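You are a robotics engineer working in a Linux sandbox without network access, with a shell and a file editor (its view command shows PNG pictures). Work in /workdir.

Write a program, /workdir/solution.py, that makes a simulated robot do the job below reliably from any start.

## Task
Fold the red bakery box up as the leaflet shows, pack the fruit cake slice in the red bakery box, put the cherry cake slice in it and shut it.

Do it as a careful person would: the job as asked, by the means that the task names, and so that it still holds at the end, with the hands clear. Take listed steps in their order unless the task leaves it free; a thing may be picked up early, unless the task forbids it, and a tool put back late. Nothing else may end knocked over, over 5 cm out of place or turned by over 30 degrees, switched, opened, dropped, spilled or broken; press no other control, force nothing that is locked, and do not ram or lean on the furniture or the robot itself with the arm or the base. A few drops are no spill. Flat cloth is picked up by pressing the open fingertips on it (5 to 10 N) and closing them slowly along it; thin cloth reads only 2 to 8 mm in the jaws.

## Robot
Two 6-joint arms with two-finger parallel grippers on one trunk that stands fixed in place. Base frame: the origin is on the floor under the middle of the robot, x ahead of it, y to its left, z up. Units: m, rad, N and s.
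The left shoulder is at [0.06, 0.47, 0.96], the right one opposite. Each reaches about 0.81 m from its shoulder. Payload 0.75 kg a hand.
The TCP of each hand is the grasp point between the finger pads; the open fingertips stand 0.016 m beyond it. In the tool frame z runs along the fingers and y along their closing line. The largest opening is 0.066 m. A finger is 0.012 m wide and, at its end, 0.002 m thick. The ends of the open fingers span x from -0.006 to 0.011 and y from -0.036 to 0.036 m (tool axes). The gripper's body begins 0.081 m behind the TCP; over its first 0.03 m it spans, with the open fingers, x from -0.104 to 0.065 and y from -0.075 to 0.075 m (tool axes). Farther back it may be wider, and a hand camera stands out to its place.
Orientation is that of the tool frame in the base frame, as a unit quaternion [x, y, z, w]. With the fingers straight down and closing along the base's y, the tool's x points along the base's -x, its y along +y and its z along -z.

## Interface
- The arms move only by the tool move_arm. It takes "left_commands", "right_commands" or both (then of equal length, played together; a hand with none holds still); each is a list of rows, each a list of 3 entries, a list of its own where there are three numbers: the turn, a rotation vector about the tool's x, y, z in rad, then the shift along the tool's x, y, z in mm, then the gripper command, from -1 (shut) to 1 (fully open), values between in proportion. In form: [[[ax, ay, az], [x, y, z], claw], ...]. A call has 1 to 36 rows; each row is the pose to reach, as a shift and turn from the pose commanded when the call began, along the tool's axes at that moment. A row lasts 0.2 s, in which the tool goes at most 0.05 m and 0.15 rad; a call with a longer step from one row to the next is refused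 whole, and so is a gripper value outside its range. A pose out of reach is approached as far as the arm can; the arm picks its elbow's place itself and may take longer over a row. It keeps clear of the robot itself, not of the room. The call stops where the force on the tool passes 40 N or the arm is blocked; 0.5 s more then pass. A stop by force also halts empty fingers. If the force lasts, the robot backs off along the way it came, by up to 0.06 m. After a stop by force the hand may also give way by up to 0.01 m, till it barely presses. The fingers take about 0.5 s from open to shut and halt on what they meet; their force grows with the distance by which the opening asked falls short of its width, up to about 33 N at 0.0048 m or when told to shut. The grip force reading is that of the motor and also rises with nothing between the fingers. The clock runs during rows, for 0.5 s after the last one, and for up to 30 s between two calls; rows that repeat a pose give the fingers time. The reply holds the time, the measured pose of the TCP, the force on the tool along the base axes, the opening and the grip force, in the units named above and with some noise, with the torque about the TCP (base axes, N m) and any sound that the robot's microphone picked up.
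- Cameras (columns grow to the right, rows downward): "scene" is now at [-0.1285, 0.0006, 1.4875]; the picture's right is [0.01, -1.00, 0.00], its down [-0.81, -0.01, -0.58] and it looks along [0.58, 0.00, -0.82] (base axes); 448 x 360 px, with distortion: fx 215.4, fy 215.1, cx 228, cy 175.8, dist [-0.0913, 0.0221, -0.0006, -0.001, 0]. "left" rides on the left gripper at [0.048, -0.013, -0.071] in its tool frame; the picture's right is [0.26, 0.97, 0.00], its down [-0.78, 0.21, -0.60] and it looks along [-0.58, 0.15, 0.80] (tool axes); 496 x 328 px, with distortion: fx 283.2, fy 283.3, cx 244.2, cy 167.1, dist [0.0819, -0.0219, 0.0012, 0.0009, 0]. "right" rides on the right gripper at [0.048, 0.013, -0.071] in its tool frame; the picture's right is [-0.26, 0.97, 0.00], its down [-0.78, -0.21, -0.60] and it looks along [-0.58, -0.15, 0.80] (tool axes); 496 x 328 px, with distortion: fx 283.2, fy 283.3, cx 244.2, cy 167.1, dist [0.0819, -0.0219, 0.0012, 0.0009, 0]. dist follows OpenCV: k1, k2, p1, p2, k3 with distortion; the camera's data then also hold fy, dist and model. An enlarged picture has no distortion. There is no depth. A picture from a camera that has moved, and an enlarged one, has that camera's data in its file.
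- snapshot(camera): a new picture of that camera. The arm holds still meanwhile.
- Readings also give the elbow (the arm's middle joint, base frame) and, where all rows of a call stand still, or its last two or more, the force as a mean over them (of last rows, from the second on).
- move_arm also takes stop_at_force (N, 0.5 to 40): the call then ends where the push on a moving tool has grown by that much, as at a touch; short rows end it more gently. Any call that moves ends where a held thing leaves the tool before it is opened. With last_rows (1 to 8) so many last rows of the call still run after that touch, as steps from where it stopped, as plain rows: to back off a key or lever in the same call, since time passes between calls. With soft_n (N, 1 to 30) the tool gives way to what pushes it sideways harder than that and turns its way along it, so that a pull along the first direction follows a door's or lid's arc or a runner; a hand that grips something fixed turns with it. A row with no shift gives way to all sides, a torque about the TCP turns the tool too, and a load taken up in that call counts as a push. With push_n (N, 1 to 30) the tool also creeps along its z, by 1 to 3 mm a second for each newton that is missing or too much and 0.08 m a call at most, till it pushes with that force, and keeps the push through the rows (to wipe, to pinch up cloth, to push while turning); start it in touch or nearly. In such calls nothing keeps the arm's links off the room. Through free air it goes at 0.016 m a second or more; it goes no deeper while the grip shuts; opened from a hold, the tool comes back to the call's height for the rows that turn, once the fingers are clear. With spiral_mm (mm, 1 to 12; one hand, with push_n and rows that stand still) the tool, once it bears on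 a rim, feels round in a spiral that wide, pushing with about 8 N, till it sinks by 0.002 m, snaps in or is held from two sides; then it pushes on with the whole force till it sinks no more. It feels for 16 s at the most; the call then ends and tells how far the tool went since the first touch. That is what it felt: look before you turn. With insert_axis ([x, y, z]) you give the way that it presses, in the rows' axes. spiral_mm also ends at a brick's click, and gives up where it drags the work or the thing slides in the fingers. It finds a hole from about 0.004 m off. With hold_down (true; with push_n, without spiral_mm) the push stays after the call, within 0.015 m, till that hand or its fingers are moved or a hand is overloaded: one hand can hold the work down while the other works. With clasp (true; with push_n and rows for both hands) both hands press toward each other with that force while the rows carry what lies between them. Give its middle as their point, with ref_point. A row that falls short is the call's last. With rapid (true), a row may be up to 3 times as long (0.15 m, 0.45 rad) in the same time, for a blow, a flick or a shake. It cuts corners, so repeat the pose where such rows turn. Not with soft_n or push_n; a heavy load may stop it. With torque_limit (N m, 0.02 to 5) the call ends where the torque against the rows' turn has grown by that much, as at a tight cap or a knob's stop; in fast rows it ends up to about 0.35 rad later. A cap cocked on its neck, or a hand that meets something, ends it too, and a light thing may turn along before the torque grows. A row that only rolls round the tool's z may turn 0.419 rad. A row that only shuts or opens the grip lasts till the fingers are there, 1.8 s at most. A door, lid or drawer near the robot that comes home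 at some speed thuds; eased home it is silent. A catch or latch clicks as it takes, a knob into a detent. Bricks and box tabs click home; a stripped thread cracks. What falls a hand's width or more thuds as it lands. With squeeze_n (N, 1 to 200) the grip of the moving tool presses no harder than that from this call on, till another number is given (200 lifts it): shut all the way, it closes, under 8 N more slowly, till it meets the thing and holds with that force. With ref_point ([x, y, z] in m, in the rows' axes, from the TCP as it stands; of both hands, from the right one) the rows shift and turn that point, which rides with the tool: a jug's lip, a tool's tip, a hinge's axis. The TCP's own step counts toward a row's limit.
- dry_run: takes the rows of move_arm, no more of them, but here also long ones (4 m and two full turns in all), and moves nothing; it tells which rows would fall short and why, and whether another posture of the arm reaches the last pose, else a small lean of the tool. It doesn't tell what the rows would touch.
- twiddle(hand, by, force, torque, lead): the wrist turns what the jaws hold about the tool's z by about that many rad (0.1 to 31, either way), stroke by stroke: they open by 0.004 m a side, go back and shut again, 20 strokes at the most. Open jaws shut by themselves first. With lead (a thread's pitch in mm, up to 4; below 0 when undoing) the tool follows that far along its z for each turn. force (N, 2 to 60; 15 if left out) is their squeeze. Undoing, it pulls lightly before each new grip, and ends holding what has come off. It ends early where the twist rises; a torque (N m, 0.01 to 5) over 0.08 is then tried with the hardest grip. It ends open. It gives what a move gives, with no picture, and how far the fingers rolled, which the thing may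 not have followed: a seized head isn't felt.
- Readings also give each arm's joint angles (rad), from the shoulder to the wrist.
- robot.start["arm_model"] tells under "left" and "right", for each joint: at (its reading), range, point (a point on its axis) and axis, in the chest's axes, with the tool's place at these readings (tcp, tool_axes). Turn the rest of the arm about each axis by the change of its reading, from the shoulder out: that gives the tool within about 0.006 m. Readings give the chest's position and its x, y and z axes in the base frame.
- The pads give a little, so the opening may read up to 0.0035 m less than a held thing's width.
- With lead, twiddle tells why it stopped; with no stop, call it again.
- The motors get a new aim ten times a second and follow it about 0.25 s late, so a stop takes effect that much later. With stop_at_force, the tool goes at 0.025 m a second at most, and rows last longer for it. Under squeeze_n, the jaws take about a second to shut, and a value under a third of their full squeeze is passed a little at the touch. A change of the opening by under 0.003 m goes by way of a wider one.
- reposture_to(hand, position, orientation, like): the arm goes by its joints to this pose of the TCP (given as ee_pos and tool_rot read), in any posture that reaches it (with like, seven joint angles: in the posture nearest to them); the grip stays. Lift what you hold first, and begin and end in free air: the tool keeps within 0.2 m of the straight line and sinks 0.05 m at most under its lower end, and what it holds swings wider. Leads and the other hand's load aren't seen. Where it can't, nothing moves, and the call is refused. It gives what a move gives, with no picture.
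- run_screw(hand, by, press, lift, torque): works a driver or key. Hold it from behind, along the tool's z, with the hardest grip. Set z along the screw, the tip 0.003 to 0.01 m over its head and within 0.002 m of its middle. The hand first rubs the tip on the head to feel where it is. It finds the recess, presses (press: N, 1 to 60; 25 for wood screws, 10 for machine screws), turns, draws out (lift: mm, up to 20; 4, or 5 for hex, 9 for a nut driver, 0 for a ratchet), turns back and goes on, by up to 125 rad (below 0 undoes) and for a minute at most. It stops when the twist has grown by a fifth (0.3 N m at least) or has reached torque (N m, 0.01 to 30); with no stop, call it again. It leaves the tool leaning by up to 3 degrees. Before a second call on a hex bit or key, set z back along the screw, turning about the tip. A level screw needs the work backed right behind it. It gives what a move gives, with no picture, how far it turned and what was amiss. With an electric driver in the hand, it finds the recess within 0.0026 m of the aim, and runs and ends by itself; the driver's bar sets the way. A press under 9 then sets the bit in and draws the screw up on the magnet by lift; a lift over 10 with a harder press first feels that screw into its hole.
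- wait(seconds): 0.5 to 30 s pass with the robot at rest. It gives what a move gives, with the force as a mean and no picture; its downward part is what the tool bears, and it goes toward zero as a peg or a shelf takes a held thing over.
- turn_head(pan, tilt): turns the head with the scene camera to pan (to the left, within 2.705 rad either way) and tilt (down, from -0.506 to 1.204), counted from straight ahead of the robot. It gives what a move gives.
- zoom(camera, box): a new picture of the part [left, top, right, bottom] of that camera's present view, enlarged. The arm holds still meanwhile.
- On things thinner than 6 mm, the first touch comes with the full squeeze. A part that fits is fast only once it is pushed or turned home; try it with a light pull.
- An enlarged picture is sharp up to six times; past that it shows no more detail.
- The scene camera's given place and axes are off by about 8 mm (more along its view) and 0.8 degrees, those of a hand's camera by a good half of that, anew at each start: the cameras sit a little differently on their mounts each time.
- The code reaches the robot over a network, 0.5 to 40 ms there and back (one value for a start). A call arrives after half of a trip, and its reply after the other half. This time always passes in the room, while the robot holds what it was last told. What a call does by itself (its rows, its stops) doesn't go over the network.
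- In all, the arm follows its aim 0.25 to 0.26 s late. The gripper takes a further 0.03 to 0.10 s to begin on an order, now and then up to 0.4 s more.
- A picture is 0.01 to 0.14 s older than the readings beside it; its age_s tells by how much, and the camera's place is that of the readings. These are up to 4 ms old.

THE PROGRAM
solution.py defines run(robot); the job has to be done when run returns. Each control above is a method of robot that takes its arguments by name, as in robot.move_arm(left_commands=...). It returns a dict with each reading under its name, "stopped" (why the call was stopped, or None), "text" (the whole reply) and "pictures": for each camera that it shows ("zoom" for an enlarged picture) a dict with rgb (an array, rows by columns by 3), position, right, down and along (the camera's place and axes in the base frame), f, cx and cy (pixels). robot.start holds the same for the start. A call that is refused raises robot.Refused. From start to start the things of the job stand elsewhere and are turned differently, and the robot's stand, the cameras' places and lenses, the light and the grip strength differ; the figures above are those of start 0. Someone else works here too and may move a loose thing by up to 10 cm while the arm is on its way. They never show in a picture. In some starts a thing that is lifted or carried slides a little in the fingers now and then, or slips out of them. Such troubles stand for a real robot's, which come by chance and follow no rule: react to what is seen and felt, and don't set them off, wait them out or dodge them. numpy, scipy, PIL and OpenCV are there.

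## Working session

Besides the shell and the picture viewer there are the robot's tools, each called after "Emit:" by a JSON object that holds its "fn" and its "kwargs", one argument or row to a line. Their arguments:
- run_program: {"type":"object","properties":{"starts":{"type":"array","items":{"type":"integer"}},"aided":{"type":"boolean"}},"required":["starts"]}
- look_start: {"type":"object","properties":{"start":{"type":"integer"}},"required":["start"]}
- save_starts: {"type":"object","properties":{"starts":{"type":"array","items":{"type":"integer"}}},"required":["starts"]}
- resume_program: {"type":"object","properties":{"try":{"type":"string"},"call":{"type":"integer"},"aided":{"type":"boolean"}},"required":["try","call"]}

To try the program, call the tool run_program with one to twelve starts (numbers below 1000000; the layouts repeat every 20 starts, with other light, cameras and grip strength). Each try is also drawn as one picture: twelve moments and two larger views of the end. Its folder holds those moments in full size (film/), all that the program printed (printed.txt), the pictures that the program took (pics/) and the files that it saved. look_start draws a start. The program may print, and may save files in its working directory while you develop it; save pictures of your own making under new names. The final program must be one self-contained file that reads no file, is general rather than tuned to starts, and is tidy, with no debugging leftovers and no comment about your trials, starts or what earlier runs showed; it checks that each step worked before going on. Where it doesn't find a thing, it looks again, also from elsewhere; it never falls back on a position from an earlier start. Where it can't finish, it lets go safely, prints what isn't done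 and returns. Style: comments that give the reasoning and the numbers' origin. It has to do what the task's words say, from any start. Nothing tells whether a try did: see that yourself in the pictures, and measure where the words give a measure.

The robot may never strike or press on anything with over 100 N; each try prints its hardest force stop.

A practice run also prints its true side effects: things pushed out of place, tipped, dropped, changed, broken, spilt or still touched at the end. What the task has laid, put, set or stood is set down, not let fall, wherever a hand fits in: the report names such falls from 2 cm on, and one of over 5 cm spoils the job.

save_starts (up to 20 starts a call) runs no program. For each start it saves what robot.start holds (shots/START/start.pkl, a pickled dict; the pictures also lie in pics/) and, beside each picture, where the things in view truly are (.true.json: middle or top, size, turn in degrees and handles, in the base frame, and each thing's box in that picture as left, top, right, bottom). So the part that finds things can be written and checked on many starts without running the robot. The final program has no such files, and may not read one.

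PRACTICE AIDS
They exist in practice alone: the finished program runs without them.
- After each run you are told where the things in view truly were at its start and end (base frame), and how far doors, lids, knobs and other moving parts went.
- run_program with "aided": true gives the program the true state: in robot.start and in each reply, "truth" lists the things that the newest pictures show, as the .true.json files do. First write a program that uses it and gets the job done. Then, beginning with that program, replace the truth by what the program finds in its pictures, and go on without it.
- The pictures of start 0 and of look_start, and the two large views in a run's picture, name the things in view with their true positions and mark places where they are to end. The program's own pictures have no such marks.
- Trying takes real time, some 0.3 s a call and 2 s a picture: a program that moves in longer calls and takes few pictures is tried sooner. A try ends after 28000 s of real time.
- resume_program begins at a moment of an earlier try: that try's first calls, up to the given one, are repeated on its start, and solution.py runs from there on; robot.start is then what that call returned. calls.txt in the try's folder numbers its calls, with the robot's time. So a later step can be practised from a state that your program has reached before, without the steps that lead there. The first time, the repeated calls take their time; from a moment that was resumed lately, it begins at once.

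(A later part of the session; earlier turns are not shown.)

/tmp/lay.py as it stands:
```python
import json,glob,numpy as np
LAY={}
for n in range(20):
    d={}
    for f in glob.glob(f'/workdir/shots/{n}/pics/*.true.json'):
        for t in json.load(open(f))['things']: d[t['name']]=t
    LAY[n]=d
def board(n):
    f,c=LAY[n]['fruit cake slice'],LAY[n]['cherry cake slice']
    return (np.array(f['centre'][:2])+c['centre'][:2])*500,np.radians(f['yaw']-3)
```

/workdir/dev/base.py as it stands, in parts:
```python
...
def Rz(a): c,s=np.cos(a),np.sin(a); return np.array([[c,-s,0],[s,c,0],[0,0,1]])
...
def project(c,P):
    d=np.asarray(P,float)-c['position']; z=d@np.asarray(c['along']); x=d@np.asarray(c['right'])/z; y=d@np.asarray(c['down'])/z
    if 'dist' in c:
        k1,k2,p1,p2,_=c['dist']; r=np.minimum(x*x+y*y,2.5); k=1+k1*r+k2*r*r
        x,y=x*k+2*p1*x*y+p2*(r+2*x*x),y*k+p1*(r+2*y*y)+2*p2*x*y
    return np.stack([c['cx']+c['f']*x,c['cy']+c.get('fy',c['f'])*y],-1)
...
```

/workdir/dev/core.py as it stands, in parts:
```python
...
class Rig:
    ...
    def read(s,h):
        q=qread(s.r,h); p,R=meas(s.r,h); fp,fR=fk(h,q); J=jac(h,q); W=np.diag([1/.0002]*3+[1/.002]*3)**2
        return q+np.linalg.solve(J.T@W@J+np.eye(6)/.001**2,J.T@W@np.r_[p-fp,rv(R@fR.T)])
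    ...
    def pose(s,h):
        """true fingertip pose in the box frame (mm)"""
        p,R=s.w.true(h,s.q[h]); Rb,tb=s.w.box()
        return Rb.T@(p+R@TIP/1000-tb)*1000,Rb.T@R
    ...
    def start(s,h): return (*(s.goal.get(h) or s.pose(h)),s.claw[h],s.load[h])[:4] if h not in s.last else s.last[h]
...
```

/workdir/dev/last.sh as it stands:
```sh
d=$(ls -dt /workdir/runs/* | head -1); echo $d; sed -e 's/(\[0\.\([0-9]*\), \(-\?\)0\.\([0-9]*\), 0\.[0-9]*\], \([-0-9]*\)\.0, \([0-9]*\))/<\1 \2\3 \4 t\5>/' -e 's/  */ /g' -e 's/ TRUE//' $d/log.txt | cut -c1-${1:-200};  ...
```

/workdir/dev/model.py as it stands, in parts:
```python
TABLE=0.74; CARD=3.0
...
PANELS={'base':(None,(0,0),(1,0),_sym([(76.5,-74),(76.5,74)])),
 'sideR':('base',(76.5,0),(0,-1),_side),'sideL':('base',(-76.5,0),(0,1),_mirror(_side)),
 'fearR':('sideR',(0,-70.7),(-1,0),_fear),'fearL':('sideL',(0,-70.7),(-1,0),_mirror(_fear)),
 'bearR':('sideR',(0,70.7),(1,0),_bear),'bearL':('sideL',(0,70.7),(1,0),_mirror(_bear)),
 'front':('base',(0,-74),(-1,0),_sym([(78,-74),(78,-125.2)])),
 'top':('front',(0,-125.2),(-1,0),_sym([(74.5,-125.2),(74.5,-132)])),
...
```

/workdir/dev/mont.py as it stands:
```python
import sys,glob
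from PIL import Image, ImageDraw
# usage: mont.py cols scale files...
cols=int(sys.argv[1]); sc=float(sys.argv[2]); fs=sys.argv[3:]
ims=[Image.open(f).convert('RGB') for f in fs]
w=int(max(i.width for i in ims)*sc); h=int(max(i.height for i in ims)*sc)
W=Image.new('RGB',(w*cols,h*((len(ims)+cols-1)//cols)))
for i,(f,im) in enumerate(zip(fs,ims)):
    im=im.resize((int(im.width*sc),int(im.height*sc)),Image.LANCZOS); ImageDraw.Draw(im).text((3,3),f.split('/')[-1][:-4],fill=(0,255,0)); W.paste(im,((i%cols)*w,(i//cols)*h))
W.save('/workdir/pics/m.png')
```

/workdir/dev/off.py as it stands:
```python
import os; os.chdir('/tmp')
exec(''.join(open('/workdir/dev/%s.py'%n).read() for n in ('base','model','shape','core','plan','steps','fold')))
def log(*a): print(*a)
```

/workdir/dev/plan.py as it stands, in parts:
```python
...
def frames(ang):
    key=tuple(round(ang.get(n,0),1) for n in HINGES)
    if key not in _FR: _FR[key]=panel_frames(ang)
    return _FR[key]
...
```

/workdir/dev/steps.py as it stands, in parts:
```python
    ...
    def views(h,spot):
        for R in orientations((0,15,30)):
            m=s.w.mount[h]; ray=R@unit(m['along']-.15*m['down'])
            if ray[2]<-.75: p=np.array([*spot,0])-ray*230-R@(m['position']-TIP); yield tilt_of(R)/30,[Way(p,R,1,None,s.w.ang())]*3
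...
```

```bash
cd /workdir; sh dev/last.sh 230
```

```text
/workdir/runs/048_start0
pair cost 1.7 gap 126 [('left', 0.4, 36, (0, 0, 90), [0.0, 150.0, 3.0]), ('right', 1.4, 15, (0, 24, 0), [0.0, -155.0, 5.0])] 1130 101
#95 dragged [ 50.4 108.6 3. ] fearR=-3 fearL=79 bearR=-3 <402 133 19 t0> [ 49. 112.8 3.5] F[-7.8, 7.7, 10.9] w0.0
#95 dragged [-113.4 -148.7 5. ] <402 133 19 t0> [ -51. -160.6 5.5] F[9.2, -0.2, 18.3] w0.0
#96 up [ 50.4 108.6 63. ] <369 112 13 t0> [ 48.1 110.4 61.7] F[0.0, 2.0, -8.8] w0.0
#97 up [-137.8 -148.7 59.8] <369 111 13 t0> [-110.7 -151. 5. ] F[8.5, 12.1, -7.1] w0.0
#101 moved [400.8 123.1 0.3] <369 111 13 t0> 
pair cost 1.8 gap 76 [('left', 1.4, 12, (0, 0, 0), [40.0, 60.0, 3.0]), ('right', 0.5, 45, (60, 12, 30), [0.0, -155.0, 4.0])] 1256 311
#104 dragged [27.6 52. 3. ] sideR=70 <357 111 6 t0> [34.3 55.9 3.6] F[-9.2, 11.2, 13.7] w0.0
#104 dragged [ -64.4 -146.4 4.1] <357 111 6 t0> [ -30.2 -148.2 4.5] F[11.9, 1.1, 13.2] w0.0
#105 up [27.6 52. 63. ] sideL=79 <343 106 3 t0> [29.7 54.5 59.2] F[-1.3, 1.6, -7.2] w0.0
#106 up [ -70.6 -157.2 62.8] <343 106 3 t0> [ -65. -154.3 23.2] F[11.1, 13.9, -7.8] w0.0
#110 moved [380.6 111.2 0.2] <343 106 3 t0> 
pair cost 2.3 gap 25 [('right', 1.7, 27, (60, 37, 0), [109.0, -107.0, 29.0]), ('left', 0.6, 17, (0, 0, -60), [38.0, 38.0, 3.0])] 144 4308
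#115 held 15 sideR=68 <343 106 3 t0> [35.3 40.8 3.7] F[0.2, -0.9, 20.3] w0.0
felt left 0.6 sd 1.8
#117 1:2 aim [ 121. -106.8 27.6] <343 106 3 t0> [ 119.8 -108.2 28.6] F[-17.2, -16.0, 4.1] w0.0
#118 2:-2 aim [ 50.9 -46. 36.5] sideR=54 <346 107 4 t0> [ 73.3 -75.3 38.1] F[-9.2, -30.8, 7.5] w0.0
#119 dwelt <347 108 5 t0> [ 74. -74.2 38.1] F[-3.6, -25.3, 7.9] w0.0
#121 fearR sideR=69 fearR=-2 <344 11 2 t0> 
pair cost 2.4 gap 27 [('right', 1.9, 31, (90, 8, -90), [-42.0, -163.0, 3.0]), ('left', 0.6, 26, (0, 0, -90), [76.0, 25.0, 27.0])] 82 5695
#128 pinched sideR=89 <377 1 9 t0> [75.6 23.4 28.9] F[-1.7, 0.3, 13.0] w1.6
#130 1:2 aim [ -42. -166.5 13.5] <377 1 9 t0> [ -42.8 -166.6 12.9] F[1.1, 1.9, 5.1] w50.1
felt right 1.9 sd 2.0
#133 slid [ -42. -159.5 3.5] <378 101 9 t0> [ -41.6 -160.2 4.2] F[-0.3, -9.7, 15.1] w51.7
#134 rose [ -42. -146.2 56.3] <378 101 9 t0> [ -46.7 -138.1 57.8] F[5.9, 7.5, -6.0] w49.6
#135 8:13 aim [-42. -13.2 56.2] <378 101 9 t0> [-44.3 -14.2 54.4] F[-0.7, -1.3, 4.5] w33.8
#136 dwelt <378 101 9 t0> [-46. -13.4 51.6] F[-0.2, -0.7, 3.3] w33.8
#137 13:None aim [-42. -98.6 136.7] <378 101 9 t0> [-43.2 -99.3 136.8] F[0.4, 1.7, -7.9] w44.3
pair cost 0.6 gap 27 [('right', 1.9, 31, (90, 8, -90), [-42.0, -163.0, 3.0]), ('left', -1.2, 27, (0, 0, -90), [76.0, 25.0, 27.0])] 102 5753
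#141 1:2 aim [ -42. -166.4 13.5] <378 101 9 t0> [ -44. -167.5 13.1] F[0.9, 1.8, 5.2] w50.3
felt right -4.8 sd 1.1
#147 slid [ -42. -159.4 3.5] <378 101 9 t0> [ -40. -157.7 1.1] F[-0.6, -10.7, 9.4] w50.6
#148 slid [ -42. -159.4 3.5] <378 102 9 t0> [ -40. -157.1 1. ] F[-3.7, -15.0, 11.2] w50.6
#149 slid [ -42. -159.4 3.5] <379 104 9 t0> [ -39.5 -154.7 0.5] F[1.8, -7.7, 12.5] w50.6
#150 rose [ -42. -146.2 56.3] sideR=92 front=2 top=28 inner=15 <378 106 7 t3> [ -43.8 -136.5 49.3] F[3.5, -0.7, -9.6] w51.1
#151 8:13 aim [-42. -13.2 56.2] sideR=90 front=0 top=26 inner=0 <377 106 7 t0> [-43.9 -14.7 54.6] F[1.6, 1.9, 5.4] w34.7
#152 dwelt <377 106 7 t0> [-45.3 -15.1 51.2] F[-0.8, -3.2, 4.7] w34.7
#153 13:None aim [-42. -98.6 136.7] <377 106 7 t0> [-42.2 -98.1 135.9] F[0.9, 2.2, -7.4] w44.2
pair cost 0.5 gap 27 [('right', 1.8, 30, (90, 8, -90), [-42.0, -158.0, 3.0]), ('left', -1.2, 27, (0, 0, -90), [76.0, 25.0, 27.0])] 106 5724
#157 1:2 aim [ -42. -160.9 13.5] <377 106 8 t0> [ -42.6 -162.6 12. ] F[1.5, 1.5, 4.5] w50.2
felt right -2.4 sd 1.1
#162 slid [ -42. -153.9 3.5] top=22 <377 105 8 t0> [ -42.5 -148.6 0.6] F[-5.9, -13.3, 6.7] w50.5
#163 slid [ -42. -153.9 3.5] <377 105 8 t0> [ -42.2 -147.6 0.2] F[-5.9, -13.1, 6.8] w50.9
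#164 slid [ -42. -153.9 3.5] top=25 <377 106 8 t0> [ -41.4 -145.3 0.3] F[-0.2, -8.2, 5.3] w51.0
#165 rose [ -42. -146.2 56.3] sideR=93 front=2 top=46 inner=7 <377 106 8 t4> [ -44.5 -134.3 53.8] F[6.2, 7.3, -8.5] w50.3
#166 8:13 aim [-42. -13.2 56.2] sideR=90 front=-0 top=35 inner=1 <377 105 7 t0> [-45.9 -15.2 51. ] F[-7.4, -13.4, 3.6] w33.7
#167 dwelt <377 105 8 t0> [-45.8 -14.2 50.5] F[-4.5, -10.2, 4.2] w33.7
#168 13:None aim [-42. -98.6 136.7] <377 105 8 t0> [-43.6 -97.8 135.9] F[-0.2, 0.6, -8.0] w43.4
pair cost 0.5 gap 27 [('right', 1.8, 28, (90, 8, -90), [-42.0, -153.0, 3.0]), ('left', -1.2, 27, (0, 0, -90), [76.0, 25.0, 27.0])] 106 5729
#172 1:2 aim [ -42. -156.3 13.5] <377 105 8 t0> [ -42.2 -157.8 12.2] F[0.6, 0.3, 4.5] w49.4
felt right -3.8 sd 1.1
#178 slid [ -42. -149.3 3.5] <377 105 8 t0> [ -42.3 -143.7 1.3] F[-2.8, -9.0, 6.4] w50.0
#179 slid [ -42. -149.3 3.5] <377 105 8 t0> [ -42.4 -143.1 1.2] F[-0.3, -5.4, 11.4] w50.7
#180 rose [ -42. -146.2 56.3] front=2 top=50 inner=5 <377 105 8 t1> [ -44.9 -134.5 54.7] F[8.5, 11.2, -7.2] w49.9
#181 8:13 aim [-42. -13.2 56.2] front=1 top=36 inner=2 <377 105 8 t0> [-45. -13.9 53.1] F[-0.9, -2.7, 4.6] w33.8
#182 dwelt <377 105 8 t0> [-45.9 -13.6 51.2] F[-1.3, -3.3, 3.3] w33.8
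#183 13:None aim [-42. -98.6 136.7] <377 105 8 t0> [-42.6 -99. 135.3] F[-0.4, 0.7, -7.1] w43.9
pair cost 0.5 gap 27 [('right', 1.8, 28, (90, 8, -90), [-42.0, -152.0, 3.0]), ('left', -1.2, 27, (0, 0, -90), [76.0, 25.0, 27.0])] 105 5730
#187 1:2 aim [ -42. -155.3 13.5] <377 104 8 t0> [ -42.6 -155.9 12.5] F[-0.7, -1.4, 5.1] w49.7
felt right -4.9 sd 1.1
#194 slid [ -42. -148.3 3.5] <377 104 8 t0> [ -41.1 -146. 1.5] F[2.5, -5.2, 8.0] w50.4
#195 slid [ -42. -148.3 3.5] <377 104 8 t0> [ -41.2 -145.5 1.3] F[0.9, -6.1, 11.4] w50.5
#196 rose [ -42. -146.2 56.3] front=2 top=48 inner=4 <377 104 8 t1> [ -46.2 -136.7 52.6] F[4.6, 4.6, -8.3] w50.1
#197 8:13 aim [-42. -13.2 56.2] fearR=-3 front=1 top=36 inner=2 <377 104 8 t0> [-45.5 -14.6 51.2] F[-5.6, -9.3, 3.6] w34.4
#198 dwelt <377 104 8 t0> [-46.1 -14.2 50.3] F[-4.4, -8.2, 3.1] w34.4
#199 13:None aim [-42. -98.6 136.7] <377 104 8 t0> [-44.3 -99.2 135.4] F[-0.2, 0.1, -8.1] w44.1
pair cost 2.4 gap 28 [('right', 3.7, 10, (63, 22, -116), [-30.0, -85.0, 73.0]), ('left', -1.2, 27, (0, 0, -90), [76.0, 25.0, 27.0])] 7 4420
#204 1:2 aim [ -30. -192.6 12.4] top=25 inner=-0 <379 107 8 t0> [ -30.9 -197.4 11.9] F[-8.3, -15.4, 11.0] w41.2
#205 2:3 aim [-30. -85.2 73.1] sideR=92 front=2 top=87 inner=8 <383 115 7 t1> [-30.4 -89.3 69.7] F[-8.5, -16.4, 2.0] w42.6
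#206 3:4 aim [-30. -65.3 64.4] top=107 inner=10 <383 114 7 t0> [-30. -68.6 62.9] F[-7.7, -17.1, 2.9] w42.6
#207 4:5 aim [-30. -58.2 47.4] front=-0 top=125 <383 114 7 t0> [-29.8 -56.7 52.4] F[-6.8, -12.0, 6.6] w36.0
#208 5:6 aim [-30. -59.3 38.1] fearL=84 top=134 <383 114 7 t0> [-29.4 -58.7 41.3] F[-7.9, -15.0, 4.7] w33.9
#209 6:7 aim [-30. -62. 31.2] fearL=87 top=140 inner=9 <383 114 7 t0> [-30.2 -60.6 34.2] F[-8.0, -15.0, 4.6] w27.9
#210 7:8 aim [-30. -65.9 26.9] top=143 <383 114 7 t0> [-30.1 -63.8 30.2] F[-7.8, -15.1, 4.8] w19.2
#211 8:9 aim [-30. -70.6 24.7] sideR=91 fearL=89 <382 112 7 t0> [-30. -66.1 30. ] F[-7.5, -14.9, 5.2] w10.2
#212 squeezed top=145 <382 11 8 t0> [-30. -66.5 29.8] F[-2.4, -6.3, 6.1] w5.6
#213 -2:None aim [-30. -70.7 79.7] fearL=79 top=83 inner=2 <382 109 8 t0> [-30.7 -70.6 79.7] F[1.3, 0.0, -7.1] w29.3
738.186262845993 336.1
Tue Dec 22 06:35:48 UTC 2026
```

```bash
cd /workdir; ls runs/048_start0 | head -60 | tr '\n' ' '; python dev/mont.py 3 .42 runs/048_start0/v00[1-6]*.jpg
```

```text
calls.txt film film.png log.txt pics printed.txt s_front.jpg s_locked.jpg solution.py states.pkl v001_scene.jpg v002_left.jpg v003_right.jpg v004_scene.jpg v005_left.jpg v006_right.jpg v007_right.jpg v008_left.jpg v009_right.jpg v010_right.jpg v011_right.jpg v012_left.jpg v013_right.jpg v014_right.jpg v015_right.jpg v016_right.jpg v017_right.jpg v018_right.jpg v019_right.jpg v020_right.jpg v021_right.jpg v022_right.jpg v023_right.jpg v024_right.jpg v025_right.jpg v026_right.jpg v027_right.jpg v028_right.jpg v029_right.jpg views.pkl 
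```

View /workdir/pics/m.png

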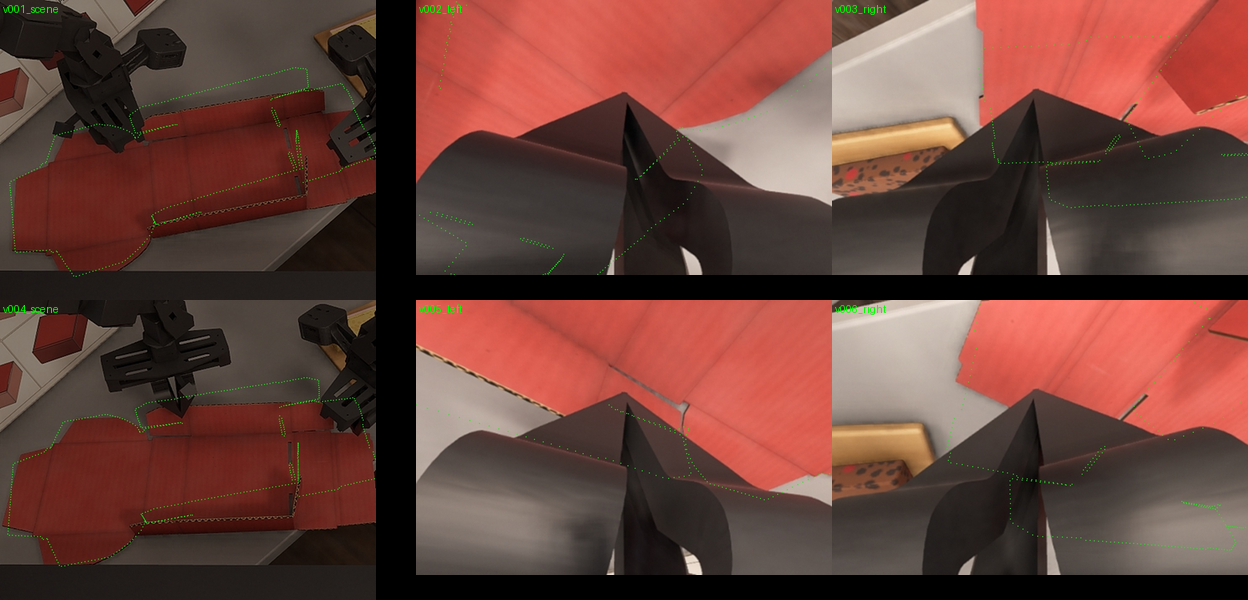

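```bash
cd /workdir; python dev/mont.py 3 .85 shots/2/pics/*right.png shots/5/pics/*right.png shots/8/pics/*right.png shots/9/pics/*right.png shots/14/pics/*right.png shots/18/pics/*right.png; python - <<'E'
import pickle
v=pickle.load(open('/workdir/runs/048_start0/views.pkl','rb')); c=v[0][2]; print(c['rgb'].shape,{k:x for k,x in c.items() if k!='rgb'})
E
```

```text
(358, 448, 3) {'position': array([-1.2850e-01,  6.0000e-04,  1.4875e+00]), 'right': array([ 0.0079, -1.    ,  0.    ]), 'down': array([-0.815 , -0.0065, -0.5794]), 'along': array([ 0.5793,  0.0046, -0.8151]), 'f': 784.2, 'cx': 380.9, 'cy': 178.3, 'age_s': 0.029}
```

View /workdir/pics/m.png

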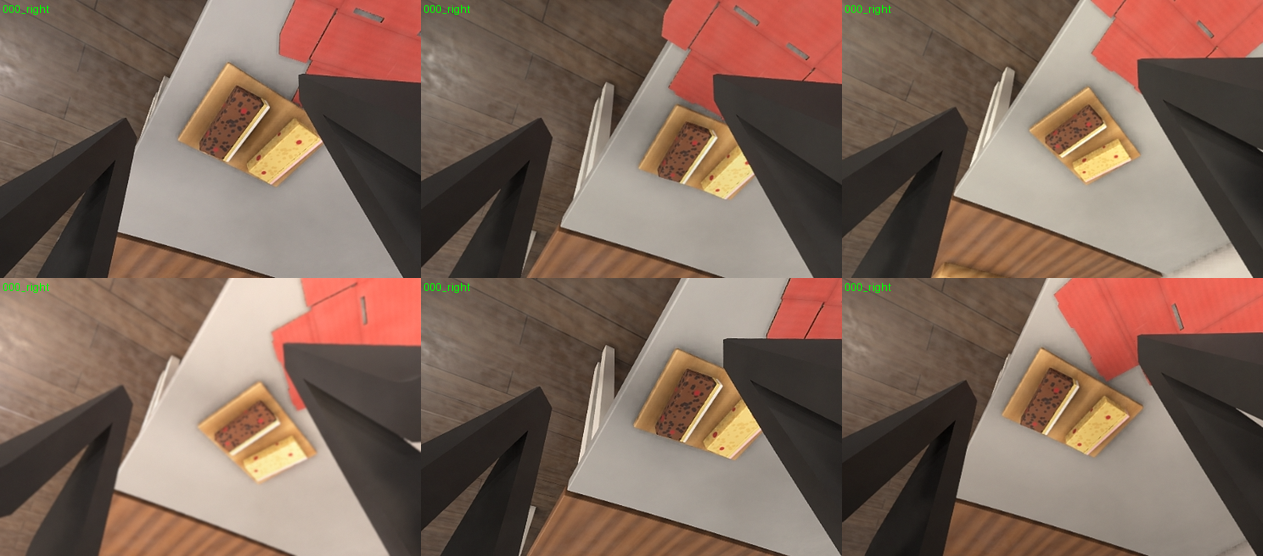

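```bash
cd /workdir; cat > dev/see.py <<'E'
class Plan:
    """a picture redrawn as seen from above, true to scale at one height; columns run along the base's x, rows along its y (mm)"""
    def __init__(s,c,low,high,res,z=0.):
        s.c,s.low,s.res,s.z=c,np.array(low,float),res,z; s.eye=np.asarray(c['position'])*1000-[0,0,TABLE*1000]
        s.xy=np.stack(np.meshgrid(*[np.arange(a,b,res) for a,b in zip(low,high)]),-1); P=np.dstack([s.xy/1000,np.full(s.xy.shape[:2],TABLE+z/1000)])
        g=project(c,P).astype(np.float32); g[(P-c['position'])@np.asarray(c['along'])<.02]=-9
        rgb=cv2.remap(cv2.GaussianBlur(c['rgb'].astype(np.float32),(0,0),.6),g[...,0],g[...,1],cv2.INTER_LINEAR)+1
        k=(s.eye[2]-93)/(s.eye[2]-z); rgb[s.eye[0]+(s.xy[...,0]-s.eye[0])*k<186]=1
        top=rgb.max(2); plain=(top<1.35*rgb.min(2))&(top>15); plain&=top>.7*np.percentile(top[plain],75) if plain.any() else False
        s.rgb=rgb/(np.median(rgb[plain],0) if plain.any() else np.percentile(top,90))
        r,g,b=s.rgb.transpose(2,0,1); s.level=s.rgb.max(2); s.tint=1-s.rgb.min(2)/s.level; s.hue=(g-b)/np.maximum(r-b,.02)
        s.red=(s.tint>.33)&(s.hue<.24)&(r>g)&(s.level>.25); s.dark=(s.level<.62)&(s.tint<.25)
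    def pixels(s,P):
        """where points (mm, base x and y, height over the table) show"""
        return (s.eye[:2]+(P[...,:2]-s.eye[:2])*(s.eye[2]-s.z)/(s.eye[2]-P[...,2:])-s.low)/s.res
    def fill(s,polygons):
        m=np.zeros(s.red.shape,np.uint8)
        for P in polygons: cv2.fillConvexPoly(m,cv2.convexHull(np.round(s.pixels(P)*16).astype(np.int32)),1,shift=4)
        return m
    def disc(s,mm): k=2*int(round(mm/s.res))+1; return cv2.getStructuringElement(cv2.MORPH_ELLIPSE,(k,k))
    def grow(s,m,mm): return (cv2.dilate if mm>0 else cv2.erode)(m.astype(np.uint8),s.disc(abs(mm)))>0
E
OMP_NUM_THREADS=1 python - <<'E'
exec(open('/workdir/dev/off.py').read()); exec(open('/workdir/dev/see.py').read()); exec(open('/tmp/lay.py').read())
np.set_printoptions(precision=2)
for n in range(20):
    st=pickle.load(open(f'/workdir/shots/{n}/start.pkl','rb')); c=st['pictures']['scene']; out=[]
    for name,z in (('red bakery box',3),('fruit cake slice',30),('cherry cake slice',30),('board',10)):
        V=Plan(c,(200,-500),(800,550),3.,z)
        p=board(n)[0]-Rz(board(n)[1])[:2,1]*84 if name=='board' else np.array(LAY[n][name]['centre'][:2])*1000
        m=np.linalg.norm(V.xy-p,axis=2)<(6 if name=='board' else 15); out.append(np.array([np.median(x[m]) for x in (V.level,V.tint,V.hue)]))
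    print(n,*out)
E
```

```text
0 [1.22 0.66 0.07] [0.77 0.53 0.37] [1.57 0.49 0.77] [1.05 0.53 0.54]
1 [1.16 0.57 0.07] [0.77 0.48 0.34] [1.13 0.44 0.7 ] [0.94 0.04 0.52]
2 [1.25 0.61 0.06] [0.61 0.47 0.33] [1.44 0.47 0.71] [0.94 0.47 0.54]
3 [1.24 0.62 0.06] [0.75 0.46 0.32] [1.54 0.46 0.77] [1.16 0.45 0.56]
4 [1.08 0.62 0.06] [0.78 0.47 0.32] [1.49 0.42 0.79] [1.09 0.36 0.53]
5 [1.26 0.62 0.06] [0.77 0.5  0.4 ] [1.53 0.47 0.73] [0.8  0.51 0.51]
6 [1.27 0.61 0.07] [0.7  0.46 0.33] [1.51 0.47 0.71] [1.03 0.42 0.55]
7 [1.2  0.58 0.07] [0.91 0.29 0.62] [1.28 0.35 0.65] [0.67 0.5  0.42]
8 [1.27 0.62 0.07] [0.69 0.47 0.43] [1.44 0.47 0.69] [0.88 0.5  0.51]
9 [1.21 0.59 0.07] [0.69 0.43 0.33] [1.4  0.42 0.8 ] [0.92 0.45 0.52]
10 [1.18 0.61 0.07] [0.8  0.46 0.34] [1.48 0.42 0.78] [1.07 0.45 0.54]
11 [1.14 0.52 0.08] [0.64 0.46 0.32] [1.15 0.3  0.98] [0.86 0.23 0.56]
12 [1.2  0.61 0.06] [0.78 0.46 0.34] [1.48 0.41 0.8 ] [1.13 0.42 0.55]
13 [1.19 0.61 0.07] [0.78 0.46 0.33] [1.52 0.47 0.75] [1.04 0.23 0.56]
14 [1.26 0.62 0.06] [0.68 0.5  0.3 ] [1.61 0.48 0.7 ] [0.98 0.42 0.54]
15 [1.23 0.6  0.07] [0.72 0.49 0.29] [1.28 0.4  0.89] [1.03 0.4  0.55]
16 [1.11 0.62 0.07] [0.8  0.46 0.34] [1.42 0.38 0.82] [1.1  0.47 0.56]
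17 [1.07 0.6  0.05] [0.82 0.46 0.33] [1.43 0.48 0.7 ] [1.07 0.49 0.53]
18 [1.25 0.61 0.06] [0.71 0.46 0.36] [1.33 0.47 0.72] [0.94 0.48 0.53]
19 [1.05 0.61 0.06] [0.79 0.48 0.3 ] [1.49 0.46 0.75] [1.08 0.42 0.54]
```

```bash
cd /workdir; cat >> dev/see.py <<'E'
    def match(s,evidence,polygons,near,turns,ring=12.):
        """the place (x, y, turn) where a shape covers most evidence and has least around it, and the share of the shape that is borne out"""
        best=(-np.inf,); E=evidence.astype(np.float32)
        for turn in turns:
            px=[s.pixels(P@Rz(turn).T+[*near[:2],0]) for P in polygons]; low=np.floor(np.vstack(px).min(0)-ring/s.res-2); w,h=(np.vstack(px).max(0)-low+ring/s.res+3).astype(int)
            T=np.zeros((h,w),np.uint8)
            for p in px: cv2.fillConvexPoly(T,cv2.convexHull(np.round((p-low)*16).astype(np.int32)),1,shift=4)
            rim=s.grow(T,ring)&(T==0); padded=cv2.copyMakeBorder(E,h//2,h//2,w//2,w//2,cv2.BORDER_CONSTANT,value=0)
            score=cv2.matchTemplate(padded,(T-rim*min(1.5,T.sum()/rim.sum())).astype(np.float32),cv2.TM_CCORR); _,v,_,(i,j)=cv2.minMaxLoc(score)
            if v>best[0]:
                under=padded[j:j+h,i:i+w][T>0]; lift=(s.eye[2]-np.vstack(polygons)[:,2].mean())/(s.eye[2]-s.z)
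                best=v,np.r_[near[:2]+([i-w//2,j-h//2]-low)*s.res*lift,turn],(under>0).mean(),(under<0).mean()
        return best[1:]
def card_polygons(ang):
    return [np.c_[PANELS[n][3],np.zeros(len(PANELS[n][3]))]@R.T+t for n,(R,t) in frames(ang).items()]
def cuboid(size,z): return [np.array(list(product((-.5,.5),(-.5,.5),(0,1))))*size+[0,0,z]]
BOARD=(130,190,10); SLICE=(100,48,20)
def placed(polygons,pose): return [P@Rz(pose[2]).T+[*pose[:2],0] for P in polygons]
def search(V,evidence,polygons,near,span,step):
    pose,*_=V.match(evidence,polygons,near,near[2]+np.radians(np.arange(-span,span+1,step)))
    return V.match(evidence,polygons,pose,pose[2]+np.radians(np.linspace(-.7,.7,7)*step))
def see_box(V,ang,near,span):
    return search(V,V.red*1.-(~V.red&~V.dark),card_polygons(ang),near,span,6)
def see_board(V):
    warm=(V.tint>.25)&(V.hue>.24); grey=(V.tint<.15)&~V.dark
    return search(V,warm*1.-grey,cuboid(BOARD,0),np.array([500,-150,0.]),90,10)
def see_table(V,known):
    grey=V.grow(V.grow((V.tint<.15)&(V.level>.72)|known,-15),15); n,lab=cv2.connectedComponents(grey.astype(np.uint8))
    top=lab==np.bincount(lab[known&grey]).argmax()
    return cv2.convexHull(V.xy[top].astype(np.float32))[:,0]
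def see_leaflet(V,known):
    printed=V.red&~V.grow(known,14); n,lab=cv2.connectedComponents(V.grow(V.grow(V.grow(printed,-4),4),35).astype(np.uint8))
    if n<2: return None
    return cv2.convexHull(V.xy[V.grow(lab==1+np.bincount(lab[lab>0]-1).argmax(),-5)].astype(np.float32))[:,0]
E
cat > /tmp/t.py <<'E'
exec(open('/workdir/dev/off.py').read()); exec(open('/workdir/dev/see.py').read()); exec(open('/tmp/lay.py').read())
np.set_printoptions(precision=1); ims=[]
for n in range(20):
    t0=time.time(); st=pickle.load(open(f'/workdir/shots/{n}/start.pkl','rb')); c=st['pictures']['scene']
    V=Plan(c,(200,-520),(860,640),4.); b=see_box(V,{},np.array([420,100,0.]),180); d=see_board(V); t=LAY[n]['red bakery box']
    box=V.fill(placed(card_polygons({}),b[0]))>0; brd=V.fill(placed(cuboid((130,190,30),0),d[0]))>0; T=see_table(V,box|brd); L=see_leaflet(V,box|brd)
    print(n,b[0]*[1,1,57.3]-[t['centre'][0]*1000,t['centre'][1]*1000,t['yaw']],np.array(b[1:])*100,d[0]*[1,1,57.3]-[*board(n)[0],np.degrees(board(n)[1])],np.array(d[1:])*100,round(time.time()-t0,1))
    im=np.clip(V.rgb*150,0,255).astype(np.uint8).copy()
    for P,col in ((T,(0,255,0)),(L,(0,0,255))):
        if P is not None: cv2.polylines(im,[((P-V.low)/V.res).astype(np.int32)],True,col)
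    for m in (box,brd): im[m&~V.grow(m,-4)]=(255,255,0)
    ims.append(im.transpose(1,0,2)[::-1,::-1])
cv2.imwrite('/workdir/pics/m.png',np.vstack([np.hstack(ims[i:i+5]) for i in range(0,20,5)])[...,::-1])
E
OMP_NUM_THREADS=1 python /tmp/t.py
```

```text
0 [-2.9 -3.1  0.8] [78.9  1.9] [-3.  -2.4 -1. ] [91.8  1.6] 0.1
1 [25.1 26.7 -0.4] [76.4  1.1] [21.2 18.6  1.7] [73.1  4.3] 0.1
2 [ 8.1 -2.2 -0.8] [71.   1.8] [ 6.9 -0.9 -0.7] [89.3  0.7] 0.1
3 [  8.  -12.2   0.8] [83.6  2.2] [ 10.1 -13.2  -0.7] [91.9  0.9] 0.1
4 [10.   1.2  0.4] [98.3  1.7] [ 10.4  -1.8 179.3] [91.9  0.2] 0.1
5 [ 11.1 -16.   -0.6] [77.9  0.6] [ 14.  -19.5  -1.3] [95.3  0.1] 0.1
6 [ 5.1 -2.2  1. ] [89.4  1.9] [ 3.  -2.1 -0.3] [85.4  4.2] 0.1
7 [-21.9  -4.2  -0.6] [73.4  2.3] [-21.6  -2.9  -0. ] [84.8  2.2] 0.1
8 [-2.8 -7.1 -0.2] [68.2  1.7] [-3.5 -6.6 -0.3] [88.6  1.8] 0.1
9 [ 2.   4.9 -1. ] [97.8  2.2] [ 0.5  0.1 -1.7] [84.6  1.8] 0.1
10 [-4.2  2.3  1.6] [93.6  6.4] [1.7 5.6 0.7] [87.7  1.7] 0.1
11 [10.2 14.9  1.8] [64.8  0.6] [10.8 11.8  1. ] [82.3  1.4] 0.1
12 [ 3.  -7.2  1.6] [92.7  4.7] [ 1.6 -1.   0.7] [83.8  2.8] 0.1
13 [10.  17.7  0.2] [86.4  0.6] [16.1 10.  -0. ] [94.2  0.3] 0.1
14 [20.9 -6.1  0.4] [87.8  1.1] [ 23.9 -10.3  -3.7] [94.7  0.3] 0.1
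15 [ 21.  -13.1   1. ] [99.1  0.8] [ 22.7 -19.1  -2.7] [90.4  2. ] 0.1
16 [  8.9 -15.2   0.6] [92.6  3.6] [  9.7 -15.2   0.7] [86.4  2.3] 0.1
17 [-1.1  6.2 -0.2] [97.8  2.2] [ -2.8   5.6 179.3] [90.9  1.5] 0.1
18 [-1.9 -2.1  0.4] [91.2  2.4] [-2.2 -2.1 -0.7] [87.8  2.2] 0.1
19 [10.9 -4.9 -0.2] [99.8  0.2] [ 11.1 -19.7  -1.7] [96.1  0. ] 0.1
```

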